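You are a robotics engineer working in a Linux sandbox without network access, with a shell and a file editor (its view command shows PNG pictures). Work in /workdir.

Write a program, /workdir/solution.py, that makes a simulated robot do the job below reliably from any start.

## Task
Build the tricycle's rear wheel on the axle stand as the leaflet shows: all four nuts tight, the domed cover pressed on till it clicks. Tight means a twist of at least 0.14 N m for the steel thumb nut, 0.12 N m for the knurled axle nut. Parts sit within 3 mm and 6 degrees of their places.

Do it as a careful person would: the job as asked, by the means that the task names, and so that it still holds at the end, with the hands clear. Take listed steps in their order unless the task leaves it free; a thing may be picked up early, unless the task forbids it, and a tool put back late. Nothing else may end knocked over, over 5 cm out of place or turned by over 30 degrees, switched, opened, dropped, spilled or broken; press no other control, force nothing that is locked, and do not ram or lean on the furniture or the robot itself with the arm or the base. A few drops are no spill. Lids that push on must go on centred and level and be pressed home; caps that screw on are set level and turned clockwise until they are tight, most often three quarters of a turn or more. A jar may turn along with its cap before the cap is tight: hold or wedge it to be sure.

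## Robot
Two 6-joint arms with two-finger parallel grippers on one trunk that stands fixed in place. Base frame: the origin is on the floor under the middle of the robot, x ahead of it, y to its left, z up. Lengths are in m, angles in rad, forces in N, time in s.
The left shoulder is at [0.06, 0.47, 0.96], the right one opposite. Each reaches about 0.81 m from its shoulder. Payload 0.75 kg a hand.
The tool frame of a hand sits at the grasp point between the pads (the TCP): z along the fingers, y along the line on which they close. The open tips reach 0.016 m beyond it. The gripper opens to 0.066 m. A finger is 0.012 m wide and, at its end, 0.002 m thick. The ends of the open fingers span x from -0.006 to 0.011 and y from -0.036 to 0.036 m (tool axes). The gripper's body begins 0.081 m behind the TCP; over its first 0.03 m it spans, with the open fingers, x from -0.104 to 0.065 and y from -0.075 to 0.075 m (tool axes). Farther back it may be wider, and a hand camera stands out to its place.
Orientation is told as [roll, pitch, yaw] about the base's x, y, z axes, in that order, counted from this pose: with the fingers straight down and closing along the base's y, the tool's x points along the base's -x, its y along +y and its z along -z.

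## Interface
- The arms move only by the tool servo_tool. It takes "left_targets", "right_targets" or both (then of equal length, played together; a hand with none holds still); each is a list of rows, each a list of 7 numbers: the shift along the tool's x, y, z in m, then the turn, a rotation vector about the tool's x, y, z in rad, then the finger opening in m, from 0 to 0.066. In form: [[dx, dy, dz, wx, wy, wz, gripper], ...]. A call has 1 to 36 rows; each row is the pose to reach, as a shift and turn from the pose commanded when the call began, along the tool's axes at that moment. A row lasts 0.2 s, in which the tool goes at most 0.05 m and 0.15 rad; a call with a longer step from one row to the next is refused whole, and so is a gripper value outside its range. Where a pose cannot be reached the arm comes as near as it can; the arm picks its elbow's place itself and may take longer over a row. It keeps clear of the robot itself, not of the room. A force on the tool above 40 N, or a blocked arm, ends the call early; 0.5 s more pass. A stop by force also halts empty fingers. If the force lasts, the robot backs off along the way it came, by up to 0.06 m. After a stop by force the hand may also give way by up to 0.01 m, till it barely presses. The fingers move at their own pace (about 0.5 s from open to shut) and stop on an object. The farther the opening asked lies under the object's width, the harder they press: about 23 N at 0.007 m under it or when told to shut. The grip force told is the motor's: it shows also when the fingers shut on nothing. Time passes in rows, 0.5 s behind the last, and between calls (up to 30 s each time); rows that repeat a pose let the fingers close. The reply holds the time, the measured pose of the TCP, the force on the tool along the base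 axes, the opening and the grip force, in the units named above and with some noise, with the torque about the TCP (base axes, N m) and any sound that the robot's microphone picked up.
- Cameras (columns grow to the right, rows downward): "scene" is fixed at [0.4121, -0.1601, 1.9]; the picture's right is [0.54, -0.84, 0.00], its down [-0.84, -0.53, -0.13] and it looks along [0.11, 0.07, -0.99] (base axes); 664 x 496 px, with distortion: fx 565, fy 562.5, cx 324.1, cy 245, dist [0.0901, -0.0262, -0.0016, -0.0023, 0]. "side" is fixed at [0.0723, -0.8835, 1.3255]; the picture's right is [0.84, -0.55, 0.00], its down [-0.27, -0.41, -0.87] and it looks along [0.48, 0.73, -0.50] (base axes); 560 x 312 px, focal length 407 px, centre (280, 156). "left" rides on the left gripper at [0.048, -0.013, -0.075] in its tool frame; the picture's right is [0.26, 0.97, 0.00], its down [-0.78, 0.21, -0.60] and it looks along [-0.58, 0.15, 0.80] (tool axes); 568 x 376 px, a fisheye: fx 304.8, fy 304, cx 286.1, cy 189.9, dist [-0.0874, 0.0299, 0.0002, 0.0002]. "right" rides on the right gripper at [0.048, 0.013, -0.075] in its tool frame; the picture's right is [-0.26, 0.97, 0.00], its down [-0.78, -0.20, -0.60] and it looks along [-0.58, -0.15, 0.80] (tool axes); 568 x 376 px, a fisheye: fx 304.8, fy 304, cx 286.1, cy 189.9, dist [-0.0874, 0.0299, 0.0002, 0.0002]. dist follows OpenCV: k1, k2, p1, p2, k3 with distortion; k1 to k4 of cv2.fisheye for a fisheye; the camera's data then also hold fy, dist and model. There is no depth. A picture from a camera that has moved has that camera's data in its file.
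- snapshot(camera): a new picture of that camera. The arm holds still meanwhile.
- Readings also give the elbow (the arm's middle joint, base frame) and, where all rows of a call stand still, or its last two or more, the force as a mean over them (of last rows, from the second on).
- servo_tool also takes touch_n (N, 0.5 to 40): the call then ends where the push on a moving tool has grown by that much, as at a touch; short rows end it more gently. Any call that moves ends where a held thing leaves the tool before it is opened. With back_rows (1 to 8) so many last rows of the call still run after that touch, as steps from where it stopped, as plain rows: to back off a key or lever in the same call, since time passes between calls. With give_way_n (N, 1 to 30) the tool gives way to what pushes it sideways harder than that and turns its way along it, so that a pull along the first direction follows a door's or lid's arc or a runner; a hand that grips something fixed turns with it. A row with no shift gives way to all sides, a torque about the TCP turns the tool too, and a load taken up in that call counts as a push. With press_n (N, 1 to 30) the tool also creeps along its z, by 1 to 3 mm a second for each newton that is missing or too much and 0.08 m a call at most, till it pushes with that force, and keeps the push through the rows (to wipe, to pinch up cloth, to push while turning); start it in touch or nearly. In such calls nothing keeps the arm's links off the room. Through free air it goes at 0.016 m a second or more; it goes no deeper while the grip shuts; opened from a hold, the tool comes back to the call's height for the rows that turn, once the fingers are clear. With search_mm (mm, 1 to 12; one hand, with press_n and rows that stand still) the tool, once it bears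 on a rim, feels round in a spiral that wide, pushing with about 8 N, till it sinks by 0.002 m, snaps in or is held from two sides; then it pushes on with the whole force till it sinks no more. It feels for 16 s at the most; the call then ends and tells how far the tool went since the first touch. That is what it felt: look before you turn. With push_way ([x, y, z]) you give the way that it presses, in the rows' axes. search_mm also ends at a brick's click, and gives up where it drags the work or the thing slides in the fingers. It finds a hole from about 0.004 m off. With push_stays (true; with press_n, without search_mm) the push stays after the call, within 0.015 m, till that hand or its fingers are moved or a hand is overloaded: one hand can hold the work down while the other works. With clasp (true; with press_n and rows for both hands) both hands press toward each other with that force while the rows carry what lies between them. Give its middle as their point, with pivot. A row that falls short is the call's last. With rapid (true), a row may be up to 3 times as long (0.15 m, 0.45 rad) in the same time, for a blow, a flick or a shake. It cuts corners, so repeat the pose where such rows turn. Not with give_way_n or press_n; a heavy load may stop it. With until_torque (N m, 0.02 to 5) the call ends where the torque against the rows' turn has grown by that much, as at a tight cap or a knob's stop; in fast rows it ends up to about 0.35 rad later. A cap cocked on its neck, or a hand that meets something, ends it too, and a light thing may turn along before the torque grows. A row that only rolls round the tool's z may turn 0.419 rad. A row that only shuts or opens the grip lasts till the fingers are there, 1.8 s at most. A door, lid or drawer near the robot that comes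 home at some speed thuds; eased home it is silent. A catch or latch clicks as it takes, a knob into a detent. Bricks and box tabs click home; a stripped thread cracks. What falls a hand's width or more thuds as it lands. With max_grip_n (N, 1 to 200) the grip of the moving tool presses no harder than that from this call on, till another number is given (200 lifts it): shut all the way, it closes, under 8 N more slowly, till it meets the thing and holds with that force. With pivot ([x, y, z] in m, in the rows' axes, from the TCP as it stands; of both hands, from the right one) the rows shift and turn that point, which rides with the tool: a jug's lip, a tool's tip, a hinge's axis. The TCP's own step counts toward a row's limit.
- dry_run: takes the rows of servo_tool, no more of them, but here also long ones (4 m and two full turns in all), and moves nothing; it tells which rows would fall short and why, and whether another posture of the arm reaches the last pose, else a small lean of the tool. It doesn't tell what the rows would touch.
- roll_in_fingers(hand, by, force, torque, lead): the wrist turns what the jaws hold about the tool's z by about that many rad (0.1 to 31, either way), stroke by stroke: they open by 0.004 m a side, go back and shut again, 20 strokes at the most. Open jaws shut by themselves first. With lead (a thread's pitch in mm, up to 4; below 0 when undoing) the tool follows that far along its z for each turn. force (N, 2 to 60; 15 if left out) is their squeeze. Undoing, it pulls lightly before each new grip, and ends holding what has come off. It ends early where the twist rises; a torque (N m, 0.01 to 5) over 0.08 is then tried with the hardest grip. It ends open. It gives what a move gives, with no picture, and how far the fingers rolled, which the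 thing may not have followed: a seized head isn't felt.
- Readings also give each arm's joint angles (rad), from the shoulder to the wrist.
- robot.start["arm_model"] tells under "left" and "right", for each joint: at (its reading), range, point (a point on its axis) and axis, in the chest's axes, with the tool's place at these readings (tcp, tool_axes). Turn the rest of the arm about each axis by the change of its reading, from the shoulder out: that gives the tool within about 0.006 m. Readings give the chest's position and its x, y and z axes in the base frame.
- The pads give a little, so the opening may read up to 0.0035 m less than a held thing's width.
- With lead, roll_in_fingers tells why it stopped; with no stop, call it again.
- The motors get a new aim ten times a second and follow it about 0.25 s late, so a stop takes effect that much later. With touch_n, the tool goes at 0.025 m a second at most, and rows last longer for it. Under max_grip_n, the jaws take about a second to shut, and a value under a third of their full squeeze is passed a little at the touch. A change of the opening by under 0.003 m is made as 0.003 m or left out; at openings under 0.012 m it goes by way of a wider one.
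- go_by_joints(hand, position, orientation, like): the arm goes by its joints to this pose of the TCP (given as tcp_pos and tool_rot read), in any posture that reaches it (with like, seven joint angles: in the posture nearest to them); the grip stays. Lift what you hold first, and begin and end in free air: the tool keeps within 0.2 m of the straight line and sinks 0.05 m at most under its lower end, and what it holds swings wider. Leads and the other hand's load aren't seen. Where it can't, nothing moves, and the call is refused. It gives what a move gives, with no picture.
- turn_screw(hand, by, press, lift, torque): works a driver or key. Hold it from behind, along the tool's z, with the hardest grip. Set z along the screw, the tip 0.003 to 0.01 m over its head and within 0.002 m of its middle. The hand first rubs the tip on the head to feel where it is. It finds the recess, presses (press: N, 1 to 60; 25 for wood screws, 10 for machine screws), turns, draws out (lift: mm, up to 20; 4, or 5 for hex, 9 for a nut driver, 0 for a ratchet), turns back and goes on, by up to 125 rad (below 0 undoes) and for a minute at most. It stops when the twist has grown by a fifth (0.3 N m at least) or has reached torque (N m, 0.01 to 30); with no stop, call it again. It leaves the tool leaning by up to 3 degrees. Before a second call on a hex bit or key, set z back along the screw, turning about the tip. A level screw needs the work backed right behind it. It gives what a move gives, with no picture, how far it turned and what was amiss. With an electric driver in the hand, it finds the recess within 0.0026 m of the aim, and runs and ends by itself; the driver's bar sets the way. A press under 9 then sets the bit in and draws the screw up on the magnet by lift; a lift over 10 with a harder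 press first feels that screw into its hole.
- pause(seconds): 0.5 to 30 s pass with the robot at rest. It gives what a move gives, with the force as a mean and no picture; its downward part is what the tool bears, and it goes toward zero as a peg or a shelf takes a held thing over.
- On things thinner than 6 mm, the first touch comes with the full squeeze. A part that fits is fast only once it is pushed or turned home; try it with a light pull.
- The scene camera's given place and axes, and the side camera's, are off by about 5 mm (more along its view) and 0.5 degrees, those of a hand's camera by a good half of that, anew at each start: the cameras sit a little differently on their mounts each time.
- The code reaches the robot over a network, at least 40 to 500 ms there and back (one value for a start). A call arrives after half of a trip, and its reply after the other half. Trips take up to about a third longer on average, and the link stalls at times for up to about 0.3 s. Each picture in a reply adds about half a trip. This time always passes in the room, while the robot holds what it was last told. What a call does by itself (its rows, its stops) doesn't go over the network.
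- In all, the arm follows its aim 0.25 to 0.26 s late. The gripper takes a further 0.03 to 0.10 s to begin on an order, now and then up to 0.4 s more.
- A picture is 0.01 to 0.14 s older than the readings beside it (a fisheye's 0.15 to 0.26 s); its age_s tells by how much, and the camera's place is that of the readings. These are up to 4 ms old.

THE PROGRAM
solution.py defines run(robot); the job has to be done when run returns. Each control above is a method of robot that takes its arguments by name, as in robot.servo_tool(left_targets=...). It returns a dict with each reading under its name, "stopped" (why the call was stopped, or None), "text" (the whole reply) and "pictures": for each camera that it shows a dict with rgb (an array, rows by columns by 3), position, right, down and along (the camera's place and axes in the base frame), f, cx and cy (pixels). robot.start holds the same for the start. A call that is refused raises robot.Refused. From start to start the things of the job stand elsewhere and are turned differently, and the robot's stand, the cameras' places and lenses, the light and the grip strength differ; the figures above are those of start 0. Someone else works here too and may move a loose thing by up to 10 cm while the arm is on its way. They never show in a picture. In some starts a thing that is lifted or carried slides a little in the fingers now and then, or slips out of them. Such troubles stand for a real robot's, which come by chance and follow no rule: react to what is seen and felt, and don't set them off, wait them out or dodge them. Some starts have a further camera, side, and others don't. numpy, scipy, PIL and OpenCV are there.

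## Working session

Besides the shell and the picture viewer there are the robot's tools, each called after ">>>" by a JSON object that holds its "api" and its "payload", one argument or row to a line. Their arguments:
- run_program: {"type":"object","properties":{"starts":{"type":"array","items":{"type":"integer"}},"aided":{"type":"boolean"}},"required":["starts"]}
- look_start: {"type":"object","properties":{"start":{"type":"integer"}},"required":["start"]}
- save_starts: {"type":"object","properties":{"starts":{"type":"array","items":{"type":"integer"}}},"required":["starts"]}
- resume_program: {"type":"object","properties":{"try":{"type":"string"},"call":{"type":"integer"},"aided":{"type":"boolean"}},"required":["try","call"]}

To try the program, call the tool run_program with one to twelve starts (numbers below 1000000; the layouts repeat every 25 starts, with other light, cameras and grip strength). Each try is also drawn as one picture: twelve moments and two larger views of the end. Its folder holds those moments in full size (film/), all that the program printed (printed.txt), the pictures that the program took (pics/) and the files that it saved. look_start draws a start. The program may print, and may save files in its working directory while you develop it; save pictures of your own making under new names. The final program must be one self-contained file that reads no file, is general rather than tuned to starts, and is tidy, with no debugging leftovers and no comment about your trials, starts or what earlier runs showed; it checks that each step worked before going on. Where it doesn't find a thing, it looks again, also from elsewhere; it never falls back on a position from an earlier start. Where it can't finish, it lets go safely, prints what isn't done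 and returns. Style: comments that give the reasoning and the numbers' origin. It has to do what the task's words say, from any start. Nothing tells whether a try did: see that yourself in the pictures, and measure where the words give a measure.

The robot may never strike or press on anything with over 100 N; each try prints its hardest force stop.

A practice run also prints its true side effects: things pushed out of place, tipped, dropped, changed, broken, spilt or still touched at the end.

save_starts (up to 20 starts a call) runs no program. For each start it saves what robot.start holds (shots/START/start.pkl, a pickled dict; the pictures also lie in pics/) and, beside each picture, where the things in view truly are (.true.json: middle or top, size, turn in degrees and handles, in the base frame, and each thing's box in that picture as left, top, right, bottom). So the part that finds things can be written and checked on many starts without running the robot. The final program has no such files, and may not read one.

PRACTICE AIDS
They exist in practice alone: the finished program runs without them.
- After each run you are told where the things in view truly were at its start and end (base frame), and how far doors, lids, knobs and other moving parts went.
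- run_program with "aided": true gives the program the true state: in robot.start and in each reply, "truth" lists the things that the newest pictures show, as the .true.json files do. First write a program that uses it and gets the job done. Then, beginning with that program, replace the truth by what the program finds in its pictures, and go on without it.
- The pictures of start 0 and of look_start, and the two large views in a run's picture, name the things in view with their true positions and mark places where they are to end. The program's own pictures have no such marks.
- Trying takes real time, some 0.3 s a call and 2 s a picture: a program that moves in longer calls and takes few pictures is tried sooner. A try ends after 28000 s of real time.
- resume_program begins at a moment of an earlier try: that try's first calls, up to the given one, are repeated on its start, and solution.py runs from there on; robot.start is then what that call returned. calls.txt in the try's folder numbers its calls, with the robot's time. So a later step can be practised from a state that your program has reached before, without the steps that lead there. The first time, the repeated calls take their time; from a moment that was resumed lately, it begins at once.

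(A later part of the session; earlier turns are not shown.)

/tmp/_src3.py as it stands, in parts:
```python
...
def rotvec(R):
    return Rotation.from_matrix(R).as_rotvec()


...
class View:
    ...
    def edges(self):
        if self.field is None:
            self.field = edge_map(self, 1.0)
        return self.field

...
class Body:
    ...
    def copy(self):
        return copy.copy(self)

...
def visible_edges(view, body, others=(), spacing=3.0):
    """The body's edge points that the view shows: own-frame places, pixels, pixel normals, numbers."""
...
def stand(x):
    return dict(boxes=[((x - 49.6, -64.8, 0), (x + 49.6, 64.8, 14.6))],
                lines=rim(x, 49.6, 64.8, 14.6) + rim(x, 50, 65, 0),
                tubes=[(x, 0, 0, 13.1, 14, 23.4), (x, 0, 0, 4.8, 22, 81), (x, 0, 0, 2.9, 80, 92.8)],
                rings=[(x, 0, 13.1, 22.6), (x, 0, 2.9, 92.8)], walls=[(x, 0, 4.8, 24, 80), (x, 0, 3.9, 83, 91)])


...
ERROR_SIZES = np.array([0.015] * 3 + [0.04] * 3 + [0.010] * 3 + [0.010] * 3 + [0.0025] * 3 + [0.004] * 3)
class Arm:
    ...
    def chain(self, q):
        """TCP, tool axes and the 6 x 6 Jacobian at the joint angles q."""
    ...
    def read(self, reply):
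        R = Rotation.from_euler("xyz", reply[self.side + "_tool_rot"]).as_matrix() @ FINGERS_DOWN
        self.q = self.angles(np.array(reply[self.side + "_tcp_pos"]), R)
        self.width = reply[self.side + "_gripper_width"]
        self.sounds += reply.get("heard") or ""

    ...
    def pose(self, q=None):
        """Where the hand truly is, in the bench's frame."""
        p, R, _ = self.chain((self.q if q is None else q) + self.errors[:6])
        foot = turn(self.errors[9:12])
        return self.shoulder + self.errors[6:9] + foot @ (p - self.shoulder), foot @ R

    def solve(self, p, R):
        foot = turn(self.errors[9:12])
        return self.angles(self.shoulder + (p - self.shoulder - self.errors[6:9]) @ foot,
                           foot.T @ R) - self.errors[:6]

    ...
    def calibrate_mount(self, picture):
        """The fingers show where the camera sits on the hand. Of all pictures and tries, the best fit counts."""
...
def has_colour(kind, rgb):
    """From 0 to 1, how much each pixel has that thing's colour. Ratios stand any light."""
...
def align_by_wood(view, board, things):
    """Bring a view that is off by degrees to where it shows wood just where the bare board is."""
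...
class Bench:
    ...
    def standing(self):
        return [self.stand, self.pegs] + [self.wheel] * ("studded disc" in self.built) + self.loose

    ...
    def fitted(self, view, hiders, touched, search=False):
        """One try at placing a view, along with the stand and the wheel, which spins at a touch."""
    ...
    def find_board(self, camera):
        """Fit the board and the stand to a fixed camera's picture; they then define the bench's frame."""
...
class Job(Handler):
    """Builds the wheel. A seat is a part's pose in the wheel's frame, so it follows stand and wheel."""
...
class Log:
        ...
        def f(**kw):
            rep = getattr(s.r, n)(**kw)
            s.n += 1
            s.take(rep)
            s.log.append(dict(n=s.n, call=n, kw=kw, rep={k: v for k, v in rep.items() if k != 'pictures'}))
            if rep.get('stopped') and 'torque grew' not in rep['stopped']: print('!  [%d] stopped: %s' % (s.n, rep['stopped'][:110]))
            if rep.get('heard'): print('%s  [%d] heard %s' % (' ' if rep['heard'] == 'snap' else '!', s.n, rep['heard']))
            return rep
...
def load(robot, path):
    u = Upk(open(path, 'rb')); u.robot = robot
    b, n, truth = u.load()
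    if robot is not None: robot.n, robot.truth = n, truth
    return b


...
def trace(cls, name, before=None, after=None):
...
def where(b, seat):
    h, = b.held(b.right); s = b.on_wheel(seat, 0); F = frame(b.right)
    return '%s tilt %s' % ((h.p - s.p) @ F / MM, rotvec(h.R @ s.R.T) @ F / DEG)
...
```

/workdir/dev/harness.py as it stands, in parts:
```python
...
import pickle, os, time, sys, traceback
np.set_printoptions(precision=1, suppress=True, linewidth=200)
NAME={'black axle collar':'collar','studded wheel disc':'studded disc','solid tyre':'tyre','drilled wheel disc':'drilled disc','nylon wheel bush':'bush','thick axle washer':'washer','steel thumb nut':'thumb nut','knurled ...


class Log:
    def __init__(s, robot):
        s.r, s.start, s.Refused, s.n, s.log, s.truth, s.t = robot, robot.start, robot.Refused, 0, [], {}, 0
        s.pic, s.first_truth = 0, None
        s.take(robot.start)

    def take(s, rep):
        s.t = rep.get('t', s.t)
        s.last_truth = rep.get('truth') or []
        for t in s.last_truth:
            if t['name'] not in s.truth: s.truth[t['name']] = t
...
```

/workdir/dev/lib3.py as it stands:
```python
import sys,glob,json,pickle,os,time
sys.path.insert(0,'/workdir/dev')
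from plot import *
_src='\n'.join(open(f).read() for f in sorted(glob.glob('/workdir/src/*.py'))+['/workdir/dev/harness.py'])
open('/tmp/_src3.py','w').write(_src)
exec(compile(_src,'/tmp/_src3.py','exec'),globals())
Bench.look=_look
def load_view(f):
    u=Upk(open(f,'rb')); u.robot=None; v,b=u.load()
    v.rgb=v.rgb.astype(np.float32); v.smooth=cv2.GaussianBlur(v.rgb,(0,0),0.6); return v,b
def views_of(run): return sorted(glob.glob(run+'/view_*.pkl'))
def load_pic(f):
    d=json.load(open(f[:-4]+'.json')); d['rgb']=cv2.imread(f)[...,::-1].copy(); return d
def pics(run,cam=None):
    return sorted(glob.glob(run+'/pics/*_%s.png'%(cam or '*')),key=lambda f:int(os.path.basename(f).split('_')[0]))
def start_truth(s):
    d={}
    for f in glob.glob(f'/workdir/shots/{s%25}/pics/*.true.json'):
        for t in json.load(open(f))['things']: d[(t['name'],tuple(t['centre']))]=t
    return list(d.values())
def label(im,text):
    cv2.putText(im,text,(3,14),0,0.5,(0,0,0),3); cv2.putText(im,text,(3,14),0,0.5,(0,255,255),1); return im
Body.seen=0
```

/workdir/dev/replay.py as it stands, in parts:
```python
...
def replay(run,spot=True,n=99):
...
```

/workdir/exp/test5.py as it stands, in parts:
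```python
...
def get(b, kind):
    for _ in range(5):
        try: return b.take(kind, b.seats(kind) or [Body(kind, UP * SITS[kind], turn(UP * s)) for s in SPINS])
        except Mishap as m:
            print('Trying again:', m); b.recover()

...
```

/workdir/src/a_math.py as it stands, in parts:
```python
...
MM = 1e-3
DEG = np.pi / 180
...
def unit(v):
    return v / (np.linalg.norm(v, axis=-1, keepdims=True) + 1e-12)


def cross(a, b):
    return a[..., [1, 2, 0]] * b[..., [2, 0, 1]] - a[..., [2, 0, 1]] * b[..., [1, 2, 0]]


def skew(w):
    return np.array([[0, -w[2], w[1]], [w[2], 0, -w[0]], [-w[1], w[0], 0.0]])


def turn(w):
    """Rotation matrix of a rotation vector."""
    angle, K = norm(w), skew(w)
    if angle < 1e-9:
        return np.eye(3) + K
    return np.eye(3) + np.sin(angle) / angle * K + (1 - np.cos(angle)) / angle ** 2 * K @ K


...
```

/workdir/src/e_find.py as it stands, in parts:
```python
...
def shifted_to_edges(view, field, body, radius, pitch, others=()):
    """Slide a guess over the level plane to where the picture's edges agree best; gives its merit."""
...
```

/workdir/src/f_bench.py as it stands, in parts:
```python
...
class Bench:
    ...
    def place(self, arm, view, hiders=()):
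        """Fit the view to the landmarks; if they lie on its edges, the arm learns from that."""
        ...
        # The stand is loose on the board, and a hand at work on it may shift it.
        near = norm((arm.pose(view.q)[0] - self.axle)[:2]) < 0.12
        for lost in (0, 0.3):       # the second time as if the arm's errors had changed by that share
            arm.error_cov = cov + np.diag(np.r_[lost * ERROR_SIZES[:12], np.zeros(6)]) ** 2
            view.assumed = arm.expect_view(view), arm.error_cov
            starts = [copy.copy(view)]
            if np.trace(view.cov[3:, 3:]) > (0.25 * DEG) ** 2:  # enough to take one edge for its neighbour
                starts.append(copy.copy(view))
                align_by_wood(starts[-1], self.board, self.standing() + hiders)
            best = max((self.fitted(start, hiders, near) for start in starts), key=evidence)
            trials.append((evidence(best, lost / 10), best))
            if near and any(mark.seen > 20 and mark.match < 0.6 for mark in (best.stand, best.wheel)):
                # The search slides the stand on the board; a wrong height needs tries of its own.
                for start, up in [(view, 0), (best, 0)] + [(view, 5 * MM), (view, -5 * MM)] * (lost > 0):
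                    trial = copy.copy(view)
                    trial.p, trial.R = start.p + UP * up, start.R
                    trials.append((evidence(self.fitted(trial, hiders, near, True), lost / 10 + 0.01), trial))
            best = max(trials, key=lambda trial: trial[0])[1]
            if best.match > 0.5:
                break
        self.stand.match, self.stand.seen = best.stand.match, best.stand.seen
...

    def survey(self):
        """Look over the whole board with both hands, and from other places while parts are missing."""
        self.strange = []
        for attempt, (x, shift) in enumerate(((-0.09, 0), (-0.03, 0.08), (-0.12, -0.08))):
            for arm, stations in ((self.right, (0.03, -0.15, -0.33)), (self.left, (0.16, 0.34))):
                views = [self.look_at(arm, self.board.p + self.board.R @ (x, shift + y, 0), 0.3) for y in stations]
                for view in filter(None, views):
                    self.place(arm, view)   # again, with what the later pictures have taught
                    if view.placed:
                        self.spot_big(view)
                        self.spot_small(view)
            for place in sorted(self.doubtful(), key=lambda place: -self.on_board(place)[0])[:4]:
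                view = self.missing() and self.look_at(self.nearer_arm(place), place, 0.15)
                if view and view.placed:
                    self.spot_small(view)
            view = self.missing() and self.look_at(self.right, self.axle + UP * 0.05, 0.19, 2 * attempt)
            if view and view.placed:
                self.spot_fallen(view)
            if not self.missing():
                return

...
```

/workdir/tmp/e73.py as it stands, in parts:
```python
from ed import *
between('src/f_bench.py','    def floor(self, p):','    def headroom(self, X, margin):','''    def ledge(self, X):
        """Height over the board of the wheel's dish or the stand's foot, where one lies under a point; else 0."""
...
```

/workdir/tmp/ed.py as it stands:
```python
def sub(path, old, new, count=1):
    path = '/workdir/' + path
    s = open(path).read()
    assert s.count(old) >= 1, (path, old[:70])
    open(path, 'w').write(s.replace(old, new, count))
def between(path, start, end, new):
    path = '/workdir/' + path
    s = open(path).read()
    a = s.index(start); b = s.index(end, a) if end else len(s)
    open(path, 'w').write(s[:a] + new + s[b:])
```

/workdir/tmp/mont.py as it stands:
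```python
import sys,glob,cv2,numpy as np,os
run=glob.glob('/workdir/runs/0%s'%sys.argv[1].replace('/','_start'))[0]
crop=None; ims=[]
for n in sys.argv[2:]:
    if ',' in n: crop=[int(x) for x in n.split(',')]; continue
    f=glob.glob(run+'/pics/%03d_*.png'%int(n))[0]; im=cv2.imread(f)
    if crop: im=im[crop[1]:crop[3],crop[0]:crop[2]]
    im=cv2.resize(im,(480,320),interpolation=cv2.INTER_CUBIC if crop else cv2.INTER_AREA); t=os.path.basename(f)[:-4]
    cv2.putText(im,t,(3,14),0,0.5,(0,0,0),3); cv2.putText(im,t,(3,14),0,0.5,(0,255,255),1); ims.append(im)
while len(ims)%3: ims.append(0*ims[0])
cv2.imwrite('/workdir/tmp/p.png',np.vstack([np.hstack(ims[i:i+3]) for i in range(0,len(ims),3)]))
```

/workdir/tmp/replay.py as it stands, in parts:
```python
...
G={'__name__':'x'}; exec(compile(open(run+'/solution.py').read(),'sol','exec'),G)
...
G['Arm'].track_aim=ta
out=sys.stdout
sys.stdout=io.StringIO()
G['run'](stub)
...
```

```bash
cd /workdir; cat > tmp/rp2.py <<'E'
src = open('tmp/replay.py').read()
src = src.replace("out=sys.stdout\n", """
np.set_printoptions(precision=1, suppress=True, linewidth=200)
_pl = G['Bench'].place
def pl(b, arm, view, hiders=()):
    p0 = arm.pose(view.q)[0]
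    _pl(b, arm, view, hiders)
    print(stub.n, arm.side, 'placed', view.placed, 'm %.2f seen %d' % (view.match, view.seen), 'moved', (arm.pose(view.q)[0] - p0) * 1e3, 'true-read', (arm.pose(view.q)[0] - arm.chain(view.q)[0]) * 1e3, 'mm %.2f' % arm.mount_match, 'err', arm.errors * 1e3, file=sys.__stdout__)
G['Bench'].place = pl
_fb = G['Bench'].find_board
def fb(b, c):
    r = _fb(b, c); print('board', r, b.board.p * 1e3, file=sys.__stdout__); return r
G['Bench'].find_board = fb
out=sys.stdout
""")
exec(src)
E
python3 tmp/rp2.py runs/044_start214 2>&1 | head -40; python3 tmp/mont.py 44/214 4 5 6 7 8 9; ls runs/044_start214/pics | head -30
```

```text
board True [600.9 -95.8 741. ]
5 right placed True m 0.45 seen 488 moved [-46.1  22.6  71.8] true-read [-46.1  22.6  71.8] mm 0.99 err [ 27.2 -48.5 -20.3 -21.  -34.4  58.3 -43.2   2.2  28.    9.5 -20.8  12.2   2.1  -0.4  -3.6  -0.1   4.2   4.7]
7 right placed False m 0.00 seen 0 moved [0. 0. 0.] true-read [-34.   22.   66.3] mm 0.99 err [ 27.2 -48.5 -20.3 -21.  -34.4  58.3 -43.2   2.2  28.    9.5 -20.8  12.2   2.1  -0.4  -3.6  -0.1   4.2   4.7]
9 right placed False m 0.00 seen 0 moved [0. 0. 0.] true-read [-27.2  16.4  62.2] mm 0.99 err [ 27.2 -48.5 -20.3 -21.  -34.4  58.3 -43.2   2.2  28.    9.5 -20.8  12.2   2.1  -0.4  -3.6  -0.1   4.2   4.7]
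9 right placed False m 0.00 seen 0 moved [0. 0. 0.] true-read [-46.1  22.6  71.8] mm 0.99 err [ 27.2 -48.5 -20.3 -21.  -34.4  58.3 -43.2   2.2  28.    9.5 -20.8  12.2   2.1  -0.4  -3.6  -0.1   4.2   4.7]
9 right placed False m 0.00 seen 0 moved [0. 0. 0.] true-read [-34.   22.   66.3] mm 0.99 err [ 27.2 -48.5 -20.3 -21.  -34.4  58.3 -43.2   2.2  28.    9.5 -20.8  12.2   2.1  -0.4  -3.6  -0.1   4.2   4.7]
9 right placed False m 0.00 seen 0 moved [0. 0. 0.] true-read [-27.2  16.4  62.2] mm 0.99 err [ 27.2 -48.5 -20.3 -21.  -34.4  58.3 -43.2   2.2  28.    9.5 -20.8  12.2   2.1  -0.4  -3.6  -0.1   4.2   4.7]
12 left placed True m 0.61 seen 394 moved [ 1.   4.9 -6.8] true-read [ 1.   4.9 -6.8] mm 0.96 err [  3.4   5.2   3.4  13.2  16.8 -29.6   0.8  -1.8  -1.9   2.5   0.8   1.5   0.8  -0.3   0.1   0.8  -2.5   2.2]
14 left placed True m 0.78 seen 265 moved [ 0.8  1.3 -0.8] true-read [-0.2  5.7 -6.4] mm 0.96 err [  0.8   2.1  -6.2  15.6  23.5 -30.1   1.2   1.1  -4.5   1.7   7.    0.2   0.8  -0.3   0.2  -0.2  -2.4   1.8]
14 left placed True m 0.71 seen 394 moved [ 0.8 -0.1 -0.4] true-read [ 1.9  5.9 -7.4] mm 0.96 err [  5.1   5.3  -2.2  15.2  17.  -23.9  -0.1  -0.9  -2.3   2.5   5.8   1.5   0.8  -0.3   0.2   0.   -2.5   1.9]
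14 left placed True m 0.83 seen 316 moved [ 0.   0.1 -0.1] true-read [-0.1  5.9 -6.6] mm 0.96 err [  5.1   3.3  -4.8  14.8  20.5 -23.3  -0.   -0.7  -3.7   2.9   6.5   1.4   0.8  -0.4   0.2  -0.3  -2.5   1.8]
25 left placed True m 0.54 seen 250 moved [ 0.6  0.7 -0.3] true-read [-2.1  6.8 -7.4] mm 0.96 err [  6.6   4.9 -13.9  13.6  27.1 -21.   -1.1  -0.5  -5.2   3.8   6.9   1.9   0.7  -0.4   0.2  -0.6  -2.4   1.6]
27 left placed True m 0.80 seen 205 moved [-0.4 -0.6  0.7] true-read [-0.3  6.7 -6.7] mm 0.96 err [  5.8   6.6  -9.5  15.4  20.7 -23.2  -0.8  -0.4  -3.4   3.1   5.7   1.3   0.7  -0.3   0.1   0.9  -0.6   2.2]
35 left placed True m 0.86 seen 89 moved [ 0.  -0.1  0.2] true-read [-0.3  6.6 -6.5] mm 0.96 err [  5.8   6.6  -9.6  15.5  20.7 -23.3  -0.8  -0.4  -3.3   3.1   5.5   1.2   0.7  -0.3   0.    1.   -0.5   2.3]
37 left placed True m 0.58 seen 571 moved [-0.8 -1.3 -0.4] true-read [ 0.8  4.7 -9.4] mm 0.96 err [  5.4   5.1 -15.5  17.7  27.5 -25.   -1.2  -1.   -3.9   5.    9.2   0.1   0.6  -0.    0.1   3.5  -1.5   3.3]
044_start214 calls 113 113 dev 0.0000 n 16 [1.4 3.7 6.3 6.6]
    42 [ 2.6 -2.2  5.7] 0.04 None ['move', 'rise', 'let_go']
    24 [ 3.4 -0.8 -2.6] 0.35 None ['cross_to', 'look_at', 'locate']
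    28 [2.1 1.5 1.6] 0.02 None ['move', 'settle', 'pick']
    11 [-1.5  1.5 -1.6] 0.29 None ['cross_to', 'look_at', 'survey']
000_left.json
000_left.png
000_right.json
000_right.png
000_scene.json
000_scene.png
000_side.json
000_side.png
004_scene.json
004_scene.png
006_right.json
006_right.png
009_right.json
009_right.png
011_right.json
011_right.png
015_left.json
015_left.png
018_left.json
018_left.png
030_scene.json
030_scene.png
032_left.json
032_left.png
035_left.json
035_left.png
045_left.json
045_left.png
048_left.json
048_left.pngTraceback (most recent call last):
  File "/workdir/tmp/mont.py", line 6, in <module>
    f=glob.glob(run+'/pics/%03d_*.png'%int(n))[0]; im=cv2.imread(f)
      ~~~~~~~~~~~~~~~~~~~~~~~~~~~~~~~~~~~~~~~~^^^
IndexError: list index out of range
```

```bash
cd /workdir; python3 tmp/mont.py 44/214 6 9 11 15; cat src/e_find.py; grep -n "def evidence" -A12 src/*.py; grep -n "^def fit" -A95 src/b_fit.py
```

```text
# ------------------------------------------------------ finding things in pictures

BIG = ("studded disc", "tyre", "drilled disc")
SMALL = ("collar", "thumb nut", "bush", "washer", "axle nut", "cover")
COUNT = {"thumb nut": 3}    # one of each other part
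EITHER_WAY_UP = ("collar", "washer", "axle nut", "tyre")


def top_view(view, image, origin, half, pitch):
    """`image` laid on the level plane through the body `origin`: values, places, where it is seen."""
    x, y = np.meshgrid(*(np.arange(-h, h, pitch) for h in half), indexing="ij")
    places = origin.p + np.dstack([x, y, 0 * x]) @ origin.R.T
    uv = view.project(places)
    seen = view.shows(uv, 1) & ((places - view.p) @ view.R[:, 2] > 0.02)
    return view.sample(uv, image), places, seen


def peaks(score, apart, least, most):
    """Indices of the highest local maxima."""
    rows, columns = np.nonzero((score >= cv2.dilate(score, np.ones((apart, apart)))) & (score > least))
    order = np.argsort(-score[rows, columns])[:most]
    return rows[order], columns[order]


def has_colour(kind, rgb):
    """From 0 to 1, how much each pixel has that thing's colour. Ratios stand any light."""
    r, g, b = np.moveaxis(rgb + 1, -1, 0)
    if kind == "board":
        value = np.minimum(((r - b) / (r + b) - 0.1) / 0.08, (1.5 - r / g) / 0.1) * (r > 0.7 * np.median(r))
    elif kind == "tyre":
        value = (0.85 * np.median(r) - np.maximum(r, g)) / (0.2 * np.median(r))
    else:
        value = (r / g - 1.4) / 0.2
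    return np.clip(value, 0, 1).astype(np.float32)


def colour_places(view, kind, origin, half, yaw=0.0):
    """The likeliest places of a large thing: its colour within its outline and not around it."""
    pitch = 5 * MM
    colour, places, seen = top_view(view, has_colour(kind, view.smooth), origin, half, pitch)
    x, y = np.mgrid[-90:91, -90:91] * pitch
    if kind == "board":
        x, y = np.abs(x * np.cos(yaw) + y * np.sin(yaw)), np.abs(y * np.cos(yaw) - x * np.sin(yaw))
        inside, outside = (x < 0.16) & (y < 0.39), (x < 0.2) & (y < 0.43)
    else:
        radius, r = RADIUS[kind], np.hypot(x, y)[66:-66, 66:-66]
        inside, outside = (r < radius) & (r > (0.066 if kind == "tyre" else 0)), r < radius + 0.03
    kernel = inside / inside.sum() - (outside & ~inside) / (outside & ~inside).sum()
    score = cv2.filter2D((colour - 0.5) * seen, -1, kernel.astype(np.float32), borderType=cv2.BORDER_CONSTANT)
    best = peaks(score, 11, 0.12, 4)
    return list(zip(score[best], places[best]))


def align_by_wood(view, board, things):
    """Bring a view that is off by degrees to where it shows wood just where the bare board is."""
    pitch, half = 4 * MM, np.array([0.2, 0.44])
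    x, y = np.meshgrid(*(np.arange(-h, h, pitch) for h in half))
    bare = ((np.abs(x) < 0.16) & (np.abs(y) < 0.39)).ravel()
    X = board.p + np.c_[x.ravel(), y.ravel(), 0 * x.ravel()] @ board.R.T
    for body in things:
        bare &= ~body.shape.blocks((X - body.p) @ body.R, (view.p - body.p) @ body.R)
    plan = cv2.GaussianBlur(bare.reshape(x.shape).astype(np.float32), (0, 0), 1)
    uv = np.mgrid[4:view.width:9, 4:view.height:9].reshape(2, -1).T.astype(float)
    uv = uv[view.shows(uv)]
    wood, rays = has_colour("board", view.sample(uv)) - 0.5, view.rays(uv)
    mean, cov, random = np.zeros(6), 2 * view.cov, np.random.default_rng(0)
    for _ in range(12):     # draw poses, keep the best tenth, and draw again about those
        moves = random.multivariate_normal(mean, cov, 300)
        sight = rays @ Rotation.from_rotvec(-moves[:, 3:]).as_matrix() @ board.R
        eye = ((view.p + moves[:, :3] - board.p) @ board.R)[:, None]
        hits = eye[..., :2] + sight[..., :2] * eye[..., 2:] / np.maximum(-sight[..., 2:], 1e-3)
        score = view.sample((hits + half) / pitch, plan) @ wood - 0.1 * (moves @ view.prior[2] * moves).sum(1)
        best = moves[np.argsort(-score)[:30]]
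        mean, cov = best.mean(0), 1.3 * np.cov(best.T) + 0.1 * cov
    view.p, view.R = view.p + mean[:3], turn(mean[3:]) @ view.R


def blobs(view, origin, half):
    """Places that differ in colour from what lies around them, over about a small part's width."""
    rgb, places, seen = top_view(view, view.smooth, origin, half, 2 * MM)
    sight = view.p - places
    distance = np.linalg.norm(sight, axis=2)
    seen &= (distance < 0.48) & (sight[..., 2] > 0.35 * distance)
    if not seen.any():
        return []
    rgb = np.clip(rgb, 0, 255).astype(np.uint8)
    nearest = distance_transform_edt(~seen, return_distances=False, return_indices=True)
    rgb = rgb[tuple(nearest)]       # what isn't seen counts as its nearest neighbour that is
    ground = cv2.medianBlur(rgb, 41).astype(np.float32)     # a median keeps the board's edge
    odd = np.minimum(np.linalg.norm(rgb - ground, axis=2) / (ground.mean(2) + 30) / 0.45, 1) * seen
    score = np.zeros(seen.shape, np.float32)
    for width in (4, 7):    # a blob falls off in all directions, a stripe or an edge only in one
        smooth = cv2.GaussianBlur(odd.astype(np.float32), (0, 0), width)
        xx, yy, xy = (cv2.Sobel(smooth, cv2.CV_32F, *order, scale=width ** 2 / 4) for order in ((2, 0), (0, 2), (1, 1)))
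        score = np.maximum(score, (-(xx + yy) / 2 - np.hypot((xx - yy) / 2, xy)) * seen)
    best = peaks(score, 11, 0.11, 20)
    return list(zip(score[best], places[best]))


def shifted_to_edges(view, field, body, radius, pitch, others=()):
    """Slide a guess over the level plane to where the picture's edges agree best; gives its merit."""
    pixel = norm(body.p - view.p) / view.focal[0]
    local, uv, normal, _ = visible_edges(view, body, others, max(3, RADIUS.get(body.kind, 0.1) / pixel / 8))
    if len(uv) < 12:
        return -np.inf
    steps = np.arange(-radius, radius + 1e-9, pitch)
    shifts = np.array([(x, y, 0) for x in steps for y in steps])
    if body.kind in SMALL:      # a small part moves in the picture without changing its form
        uv = uv + (view.project(body.middle + shifts) - view.project(body.middle))[:, None]
    else:
        uv = view.project(body.p + local @ body.R.T + shifts[:, None])
    score = edge_agreement(view, field, uv, normal)
    body.p = body.p + shifts[score.argmax()]
    return score.max() * np.sqrt(len(normal))


def spun_to_edges(view, disc, others, spins):
    """Turn a disc by that one of `spins` which lays its three studs or holes on the picture's edges."""
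    start, scores = disc.R, []
    for spin in spins:
        disc.R = start @ turn(UP * spin)
        local, uv, normal, _ = visible_edges(view, disc, others, 2)
        near = np.abs(np.hypot(local[:, 0], local[:, 1]) - STUD_CIRCLE) < 11 * MM
        agreement = edge_agreement(view, view.edges(), uv[near], normal[near]) if near.any() else 0
        scores.append((agreement - 0.05) * near.sum() * (1 - 0.1 * abs(spin) / spins[-1]))
    if max(scores) > 4:
        start = start @ turn(UP * spins[np.argmax(scores)])
    disc.R = start


def evidence(view, handicap=0.0):
    """After a fit: outline that lies on edges speaks for a pose, beyond the share that does so by chance."""
    return (view.match - 0.25 - handicap) * view.seen


def colour_fits(view, body):
    """Tells apart what has nearly the same outline: the black collar from the brass nut, and so on."""
    angle = np.arange(24) * np.pi / 12
    ring = np.c_[np.cos(angle), np.sin(angle), 0 * angle]

    def colours(X):
        uv = view.project(X)
        return view.sample(uv[view.shows(uv)]) + 1

    # The upper face shows a part's own colour; the sides of bright metal mirror the wood.
    face = body.middle + body.axis * np.sign(body.axis[2]) * HEIGHT[body.kind] / 2 * (abs(body.axis[2]) > 0.5)
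    r = RADIUS[body.kind] * (0.88 if body.kind == "tyre" else 0.7)
    own, around = colours(face + r * ring @ body.R.T), colours(body.middle + 2.4 * r * ring)
    if len(own) < 4 or len(around) < 4:
        return False
    red, green, blue = np.median(own, 0)
    light, yellow = green / np.median(around), (green - blue) / (green + blue)
    if body.kind.endswith("disc"):
        return red > 1.4 * green
    if body.kind in ("collar", "tyre"):
        return light < 0.9 and yellow < 0.22
    if body.kind == "axle nut":
        return red < 1.9 * green and (yellow > 0.09 or green > 235)     # glare bleaches the brass
    if body.kind in ("washer", "cover"):
        middle = colours(face + np.vstack([ring * r * MM for r in (2, 5, 8)]) @ body.R.T)
        if len(middle) and (middle.std(0).max() > 0.1 * middle.mean()) != (body.kind == "washer"):
            return False    # the one has a hole, the other is plain
    return yellow < 0.27 and (light > 0.62 or body.kind in ("thumb nut", "washer"))
src/e_find.py:133:def evidence(view, handicap=0.0):
src/e_find.py-134-    """After a fit: outline that lies on edges speaks for a pose, beyond the share that does so by chance."""
src/e_find.py-135-    return (view.match - 0.25 - handicap) * view.seen
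src/e_find.py-136-
src/e_find.py-137-
src/e_find.py-138-def colour_fits(view, body):
src/e_find.py-139-    """Tells apart what has nearly the same outline: the black collar from the brass nut, and so on."""
src/e_find.py-140-    angle = np.arange(24) * np.pi / 12
src/e_find.py-141-    ring = np.c_[np.cos(angle), np.sin(angle), 0 * angle]
src/e_find.py-142-
src/e_find.py-143-    def colours(X):
src/e_find.py-144-        uv = view.project(X)
src/e_find.py-145-        return view.sample(uv[view.shows(uv)]) + 1
245:def fit(views, bodies, reaches=(5, 3, 2, 1.5), hiders=()):
246-    """Move the freed views and bodies until the bodies' edges lie on those of the pictures.
247-
248-    Each gets `match` (share of the visible outline that lies on an edge), `all_round` (the same
249-    for the edges of the worst direction) and `seen` (how many points that is of). Each freed thing
250-    gets `cov`, its 6 x 6 covariance (shift, turn).
251-    """
252-    free = [t for t in list(views) + list(bodies) if t.prior is not None]
253-    slot = {id(t): slice(6 * i, 6 * i + 6) for i, t in enumerate(free)}
254-    for reach in reaches:
255-        groups = []
256-        for view in views:
257-            for body in bodies:
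258-                local, uv, normal, _ = visible_edges(view, body, list(bodies) + list(hiders))
259-                if len(uv):
260-                    offset, strength = find_edges(view, uv, normal, reach)
261-                    groups.append((view, body, local, uv + normal * offset[:, None], normal, strength))
262-        for _ in range(3):
263-            H, g = np.zeros((6 * len(free),) * 2), np.zeros(6 * len(free))
264-            for t in free:
265-                p, R, information = t.prior
266-                H[slot[id(t)], slot[id(t)]] = information
267-                g[slot[id(t)]] = information @ np.r_[p - t.p, rotvec(R @ t.R.T)]
268-            for t in list(views) + list(bodies):
269-                t.tally = np.zeros((2, 2, 2))
270-            for view, body, local, target, normal, strength in groups:
271-                X = body.p + local @ body.R.T
272-                uv = view.project(X + 1e-5 * np.vstack([np.zeros(3), np.eye(3)])[:, None])
273-                miss = ((target - uv[0]) * normal).sum(1)
274-                grad = ((uv[1:] - uv[0]) * normal).sum(2).T / 1e-5
275-                J = np.zeros((len(X), len(g)))
276-                for t, sign in ((body, 1), (view, -1)):
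277-                    if t.prior is not None:
278-                        J[:, slot[id(t)]] = sign * np.c_[grad, cross(X - t.p, grad)]
279-                    t.tally += [normal.T * (strength / (1 + (miss / 0.9) ** 4)) @ normal, normal.T @ normal]
280-                weight = strength / (1 + (miss / (0.3 * reach)) ** 2) ** 2 / EDGE_SIGMA ** 2
281-                H += J.T @ (J * weight[:, None])
282-                g += J.T @ (weight * miss)
283-            if not free:
284-                break
285-            change = np.linalg.solve(H, g)
286-            for t in free:
287-                t.p = t.p + change[slot[id(t)]][:3]
288-                t.R = turn(change[slot[id(t)]][3:]) @ t.R
289-    for t in list(views) + list(bodies):
290-        found, drawn = t.tally
291-        t.seen = round(np.trace(drawn))
292-        t.match = np.trace(found) / max(t.seen, 1)
293-        t.all_round = np.linalg.eigvals(np.linalg.solve(drawn + np.eye(2), found)).real.min()
294-    covariance = np.linalg.inv(H)
295-    for t in free:
296-        t.cov, t.prior = covariance[slot[id(t)], slot[id(t)]], None
297-
298-
299-def edge_map(view, blur):
300-    """Per pixel, how much of an edge is there and which way it runs (as a doubled angle)."""
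301-    gx, gy = (cv2.Sobel(view.smooth, cv2.CV_32F, *order, scale=1 / 8) for order in ((1, 0), (0, 1)))
302-    xx, yy, xy = (gx * gx).sum(2), (gy * gy).sum(2), (gx * gy).sum(2)
303-    total = xx + yy + EDGE_STEP ** 2 * (view.smooth.mean(2) / 100 + 0.25)
304-    field = np.dstack([xx - yy, 2 * xy]) / total[..., None]
305-    field[view.hidden] = 0
306-    return cv2.GaussianBlur(field, (0, 0), blur)
307-
308-
309-def edge_agreement(view, field, uv, normal):
310-    """For each of many guesses (first axis of uv): how well the edges there run as the model's."""
311-    doubled = np.stack([normal[..., 0] ** 2 - normal[..., 1] ** 2, 2 * normal[..., 0] * normal[..., 1]], -1)
312-    return ((view.sample(uv, field) * doubled).sum(-1) * view.shows(uv, 1)).mean(-1)
313-
```

View /workdir/tmp/p.png

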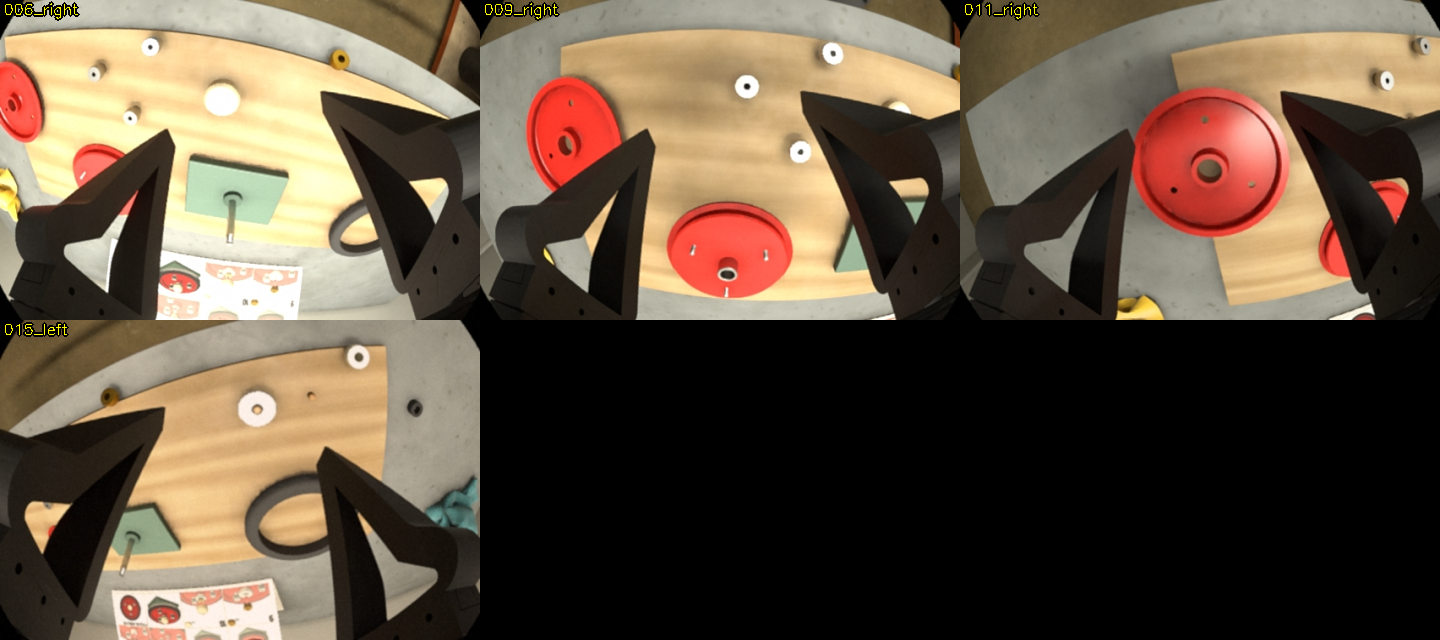

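```bash
cd /workdir; cat dev/lib3.py | head -60; grep -n "def colour_cast" -A16 src/b_fit.py; grep -n "^class View" -A40 src/b_fit.py; ls runs/*/start.pkl | wc -l; ls -d runs/04[0-4]* | tr '\n' ' '; python3 - <<'E'
import cv2, numpy as np
im = cv2.imread('runs/044_start214/pics/006_right.png')[..., ::-1]
for n, (x, y) in dict(wood1=(330,150), wood2=(200,130), wood3=(60,60), wood4=(440,200), wood5=(350,260), table=(100,320), table2=(300,30), table3=(400,330), floor=(440,40)).items():
    print(n, im[y-3:y+3, x-3:x+3].reshape(-1,3).mean(0).round())
E
```

```text
import sys,glob,json,pickle,os,time
sys.path.insert(0,'/workdir/dev')
from plot import *
_src='\n'.join(open(f).read() for f in sorted(glob.glob('/workdir/src/*.py'))+['/workdir/dev/harness.py'])
open('/tmp/_src3.py','w').write(_src)
exec(compile(_src,'/tmp/_src3.py','exec'),globals())
Bench.look=_look
def load_view(f):
    u=Upk(open(f,'rb')); u.robot=None; v,b=u.load()
    v.rgb=v.rgb.astype(np.float32); v.smooth=cv2.GaussianBlur(v.rgb,(0,0),0.6); return v,b
def views_of(run): return sorted(glob.glob(run+'/view_*.pkl'))
def load_pic(f):
    d=json.load(open(f[:-4]+'.json')); d['rgb']=cv2.imread(f)[...,::-1].copy(); return d
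def pics(run,cam=None):
    return sorted(glob.glob(run+'/pics/*_%s.png'%(cam or '*')),key=lambda f:int(os.path.basename(f).split('_')[0]))
def start_truth(s):
    d={}
    for f in glob.glob(f'/workdir/shots/{s%25}/pics/*.true.json'):
        for t in json.load(open(f))['things']: d[(t['name'],tuple(t['centre']))]=t
    return list(d.values())
def label(im,text):
    cv2.putText(im,text,(3,14),0,0.5,(0,0,0),3); cv2.putText(im,text,(3,14),0,0.5,(0,255,255),1); return im
Body.seen=0
66:def colour_cast(picture):
67-    """The tint that a camera gives to grey. The table is the bluest of the large, lit surfaces."""
68-    rgb = cv2.resize(np.asarray(picture["rgb"]), (64, 48), interpolation=cv2.INTER_AREA).reshape(-1, 3) + 1.0
69-    rgb = rgb[(rgb.min(1) > 60) & (rgb.max(1) < 235)]
70-    warmth = rgb[:, 0] / rgb[:, 2]
71-    low, high = np.percentile(warmth, (8, 25))
72-    grey = np.median(rgb[(warmth >= low) & (warmth <= high)], 0)
73-    return grey / grey.mean()
74-
75-
76-class Shape:
77-    """A part's form in its own frame (mm in, m stored): solids that hide, and edges that show.
78-
79-    tubes: (x, y, inner radius, outer radius, bottom, top); boxes: (low corner, high corner);
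80-    rings: (x, y, radius, height), round edges; walls: (x, y, radius, bottom, top), cylinders whose
81-    two outlines show; lines: (from, to), straight edges; bends: (radius of the fillet's middle,
82-    its height, fillet radius, +1 above or -1 below), rounded outer shoulders.
4:class View:
5-    """One picture with its lens and the present estimate of the camera's pose."""
6-
7-    def __init__(self, picture, cast=1.0):
8-        self.rgb = (np.asarray(picture["rgb"]) / cast).astype(np.float32)
9-        self.smooth = cv2.GaussianBlur(self.rgb, (0, 0), 0.6)
10-        self.height, self.width = self.rgb.shape[:2]
11-        self.focal = np.array([picture["f"], picture.get("fy", picture["f"])], float)
12-        self.centre = np.array([picture["cx"], picture["cy"]], float) - 0.5
13-        self.dist = np.array(picture.get("dist", np.zeros(5)), float)
14-        self.fisheye = picture.get("model") == "fisheye"
15-        axes = np.array([picture["right"], picture["down"], picture["along"]], float).T
16-        self.R = Rotation.from_matrix(axes).as_matrix()
17-        self.p = np.array(picture["position"], float)
18-        self.hidden = np.zeros((self.height, self.width), bool)   # pixels that show the robot
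19-        if self.fisheye:
20-            # The lens's image circle ends near the corners; beyond it all is black.
21-            v, u = np.mgrid[:self.height, :self.width]
22-            self.hidden = np.hypot(u - self.centre[0], v - self.centre[1]) > 0.98 * self.focal[0]
23-        self.prior = self.field = None
24-
25-    def edges(self):
26-        if self.field is None:
27-            self.field = edge_map(self, 1.0)
28-        return self.field
29-
30-    def project(self, X):
31-        x, y, z = np.moveaxis((X - self.p) @ self.R, -1, 0)
32-        k = self.dist
33-        if self.fisheye:
34-            r = np.hypot(x, y) + 1e-12
35-            a = np.arctan2(r, z)
36-            s = a * a
37-            gain = a * (1 + s * (k[0] + s * (k[1] + s * (k[2] + s * k[3])))) / r
38-            return np.stack([x * gain, y * gain], -1) * self.focal + self.centre
39-        z = np.maximum(z, 1e-3)
40-        x, y = x / z, y / z
41-        s = np.minimum(x * x + y * y, 1.5)
42-        gain = 1 + s * (k[0] + s * (k[1] + s * k[4]))
43-        return np.stack([x * gain + 2 * k[2] * x * y + k[3] * (s + 2 * x * x),
44-                         y * gain + k[2] * (s + 2 * y * y) + 2 * k[3] * x * y], -1) * self.focal + self.centre
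91
runs/040_start65 runs/041_start100 runs/041_start101 runs/041_start104 runs/041_start105 runs/041_start106 runs/041_start109 runs/041_start110 runs/041_start113 runs/041_start114 runs/041_start117 runs/041_start120 runs/041_start124 runs/042_start127 runs/042_start128 runs/042_start132 runs/042_start133 runs/042_start136 runs/042_start137 runs/042_start140 runs/042_start141 runs/042_start143 runs/042_start144 runs/042_start146 runs/042_start147 runs/043_start201 runs/043_start203 runs/043_start205 runs/043_start206 runs/043_start208 runs/043_start209 runs/043_start214 runs/043_start215 runs/043_start217 runs/043_start222 runs/043_start223 runs/043_start224 runs/044_start201 runs/044_start208 runs/044_start214 runs/044_start215 runs/044_start217 runs/044_start222 wood1 [254. 233. 166.]
wood2 [254. 233. 168.]
wood3 [253. 208. 143.]
wood4 [20. 14. 11.]
wood5 [254. 249. 179.]
table [169. 168. 155.]
table2 [200. 199. 183.]
table3 [213. 213. 195.]
floor [124. 106.  67.]
```

```bash
cd /workdir; cat > tmp/f214.py <<'E'
exec(open('/workdir/dev/lib3.py').read())
np.set_printoptions(precision=1, suppress=True, linewidth=200)
run = 'runs/044_start214'
class Rob:
    start = pickle.load(open(run + '/start.pkl', 'rb')); n = 0
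    def snapshot(s, camera): return {'pictures': {camera: s.pic}}
r = Rob(); b = Job(r)
for a in b.arms: a.calibrate_mount(r.start['pictures'][a.side])
r.pic = load_pic(pics(run, 'scene')[1]); b.find_board('scene')
r.pic = load_pic(pics(run, 'right')[1]); arm = b.right
# joint angles from the camera pose
L = pickle.load(open(run + '/log.pkl', 'rb')); arm.read(L[3]['rep'])
v = arm.snapshot(); print('cast', arm.cast * 100)
def draw(v):
    im = np.clip(v.rgb, 0, 255).astype(np.uint8)[..., ::-1].copy()
    for body in (b.board, b.stand, b.pegs):
        for u in visible_edges(v, body, b.standing())[1]: cv2.circle(im, tuple(u.round().astype(int)), 1, (255, 0, 255), -1)
    return im
ims = [draw(v), np.dstack([(has_colour('board', v.smooth) * 255 * ~v.hidden).astype(np.uint8)] * 3)]
w = copy.copy(v); align_by_wood(w, b.board, b.standing()); ims.append(draw(w))
m = np.r_[w.p - v.p, rotvec(w.R @ v.R.T)]; print(m * 1e3, m @ v.prior[2] @ m)
for x in (copy.copy(v), w):
    b.fitted(x, [], False); m = np.r_[x.p - v.p, rotvec(x.R @ v.R.T)]; print(m * 1e3, m @ v.prior[2] @ m, x.match, x.seen)
ims.append(draw(w))
cv2.imwrite('tmp/p.png', np.vstack([np.hstack(ims[:2]), np.hstack(ims[2:])]))
E
python3 tmp/f214.py
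```

```text
Traceback (most recent call last):
  File "/workdir/tmp/f214.py", line 9, in <module>
    r.pic = load_pic(pics(run, 'scene')[1]); b.find_board('scene')
                                             ~~~~~~~~~~~~^^^^^^^^^
  File "/tmp/_src3.py", line 2327, in g
    if after: after(self, x, r, *a, **k)
              ~~~~~^^^^^^^^^^^^^^^^^^^^^
  File "/tmp/_src3.py", line 2338, in t_board
    def t_board(b, x, r, camera): b.robot.first_truth = b.robot.last_truth
                                                        ^^^^^^^^^^^^^^^^^^
AttributeError: 'Rob' object has no attribute 'last_truth'
```

View /workdir/tmp/p.png

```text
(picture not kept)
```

```bash
cd /workdir; cat > dev/lib4.py <<'E'
import sys,glob,json,pickle,os,time
_src='\n'.join(open(f).read() for f in sorted(glob.glob(os.environ.get('SRC','/workdir/src')+'/*.py')))
exec(compile(_src,'src','exec'),globals())
def load_pic(f):
    d=json.load(open(f[:-4]+'.json')); d['rgb']=cv2.imread(f)[...,::-1].copy(); return d
def pics(run,cam=None):
    return sorted(glob.glob(run+'/pics/*_%s.png'%(cam or '*')),key=lambda f:int(os.path.basename(f).split('_')[0]))
E
sed -i 's/lib3/lib4/' tmp/f214.py; python3 tmp/f214.py
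```

```text
cast [103.  102.5  94.5]
[ -62.3  -14.5   79.6  148.  -118.4   -3.4] 88.26761866316734
[  5.2   0.8  10.    6.7  24.2 -21.4] 1.6297458011358745 0.35710497964143834 499
[ -52.5   19.2   63.9   67.1 -110.   -15.2] 51.94449939551654 0.44814630197992156 488
```

View /workdir/tmp/p.png

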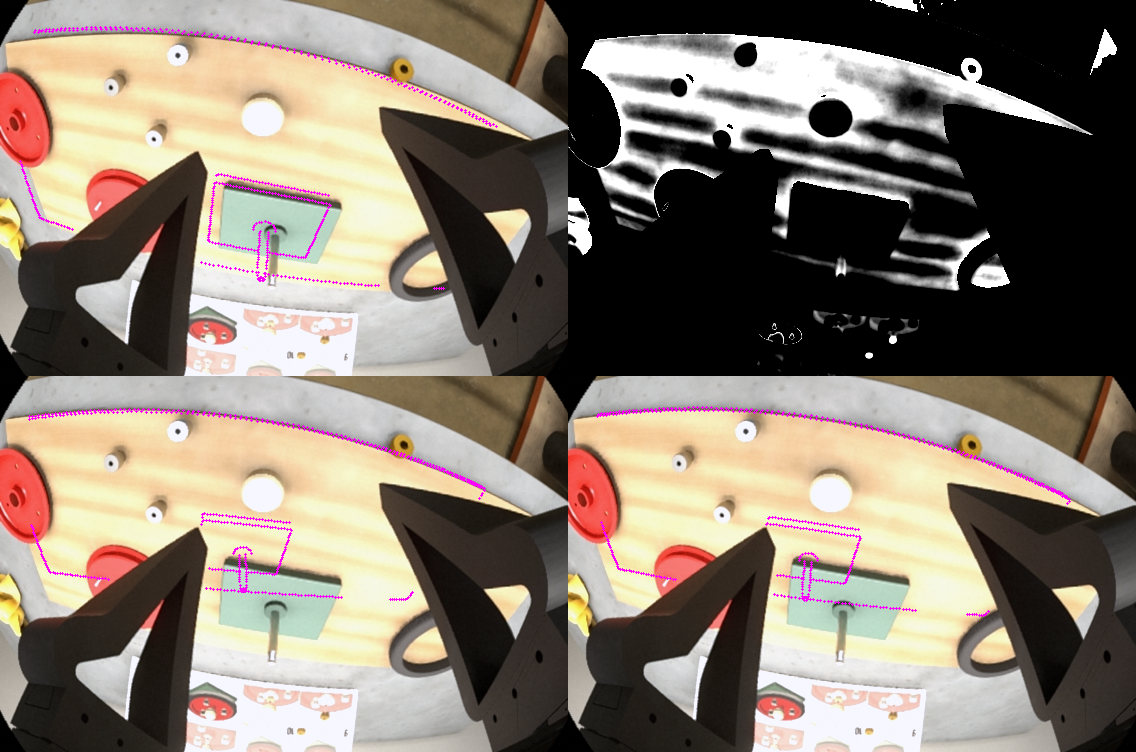

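```bash
cd /workdir; cp -r src old/src_r5b; cat > tmp/e60.py <<'E'
from ed import *
sub('src/e_find.py', '''        value = np.minimum(((r - b) / (r + b) - 0.1) / 0.08, (1.5 - r / g) / 0.1) * (r > 0.7 * np.median(r))
''', '''        r = np.where(r > 235, np.maximum(r, g + 0.7 * (g - b)), r)     # in glare, the red is cut off first
        value = np.minimum(((r - b) / (r + b) - 0.1) / 0.08, (1.5 - r / g) / 0.1) * (r > 0.7 * np.median(r))
''')
sub('src/e_find.py', '''def blobs(view''', '''def align_by_stand(view, stand, things):
    """The same by the stand's outline: the likeliest move of the view that lays it on the picture's edges."""
    shown = stand.copy()
    shifted_to_edges(view, view.edges(), shown, 40 * MM, 2 * MM, things)
    sight = unit(stand.p - view.p)
    J = skew(sight) @ np.c_[np.eye(3), -skew(stand.p - view.p)]     # only a shift across the sight shows
    move = view.cov @ J.T @ np.linalg.solve(J @ view.cov @ J.T + MM ** 2 * np.eye(3), cross(sight, stand.p - shown.p))
    view.p, view.R = view.p + move[:3], turn(move[3:]) @ view.R


def blobs(view''')
sub('src/f_bench.py', '''                align_by_wood(starts[-1], self.board, self.standing() + hiders)
''', '''                align_by_wood(starts[-1], self.board, self.standing() + hiders)
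            if np.trace(view.cov[3:, 3:]) > (2 * DEG) ** 2:     # an arm's first picture
                starts.append(copy.copy(view))
                align_by_stand(starts[-1], self.stand, self.loose + hiders)
''')
sub('src/f_bench.py', '''    def survey(self):''', '''    def place_all(self, arm, views):
        """Fit an arm's pictures again, with what all have taught.

        A wrong fit of the first would mislead the others. If they agree badly, each gets its turn at being first.
        """
        def agreement(errors, cov, order):
            arm.errors, arm.error_cov = errors.copy(), cov.copy()
            for view in order:
                self.place(arm, view)
            return sum(map(evidence, views))

        ways = [(arm.errors, arm.error_cov, views)]
        fresh = np.r_[np.zeros(12), arm.errors[12:]], block_diag(np.diag(ERROR_SIZES[:12] ** 2), arm.error_cov[12:, 12:])
        scores = [1.15 * agreement(*ways[0])]       # what has been learned is not given up lightly
        if any(view.match < 0.5 for view in views):
            ways += [(*fresh, views[first:] + views) for first in range(len(views))]
            scores += [agreement(*way) for way in ways[1:]]
            agreement(*ways[np.argmax(scores)])

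    def survey(self):''')
sub('src/f_bench.py', '''                for view in filter(None, views):
                    self.place(arm, view)   # again, with what the later pictures have taught
                    if view.placed:
''', '''                views = list(filter(None, views))
                self.place_all(arm, views)
                for view in views:
                    if view.placed:
''')
E
cd tmp; python3 e60.py; cd ..; head -40 src/a_math.py | grep -n import; grep -n "def skew" -A4 src/a_math.py
```

```text
20:import contextlib
21:import copy
22:import itertools
24:import cv2
25:import numpy as np
26:from scipy.ndimage import distance_transform_edt
27:from scipy.spatial.transform import Rotation
49:def skew(w):
50-    return np.array([[0, -w[2], w[1]], [w[2], 0, -w[0]], [-w[1], w[0], 0.0]])
51-
52-
53-def turn(w):
```

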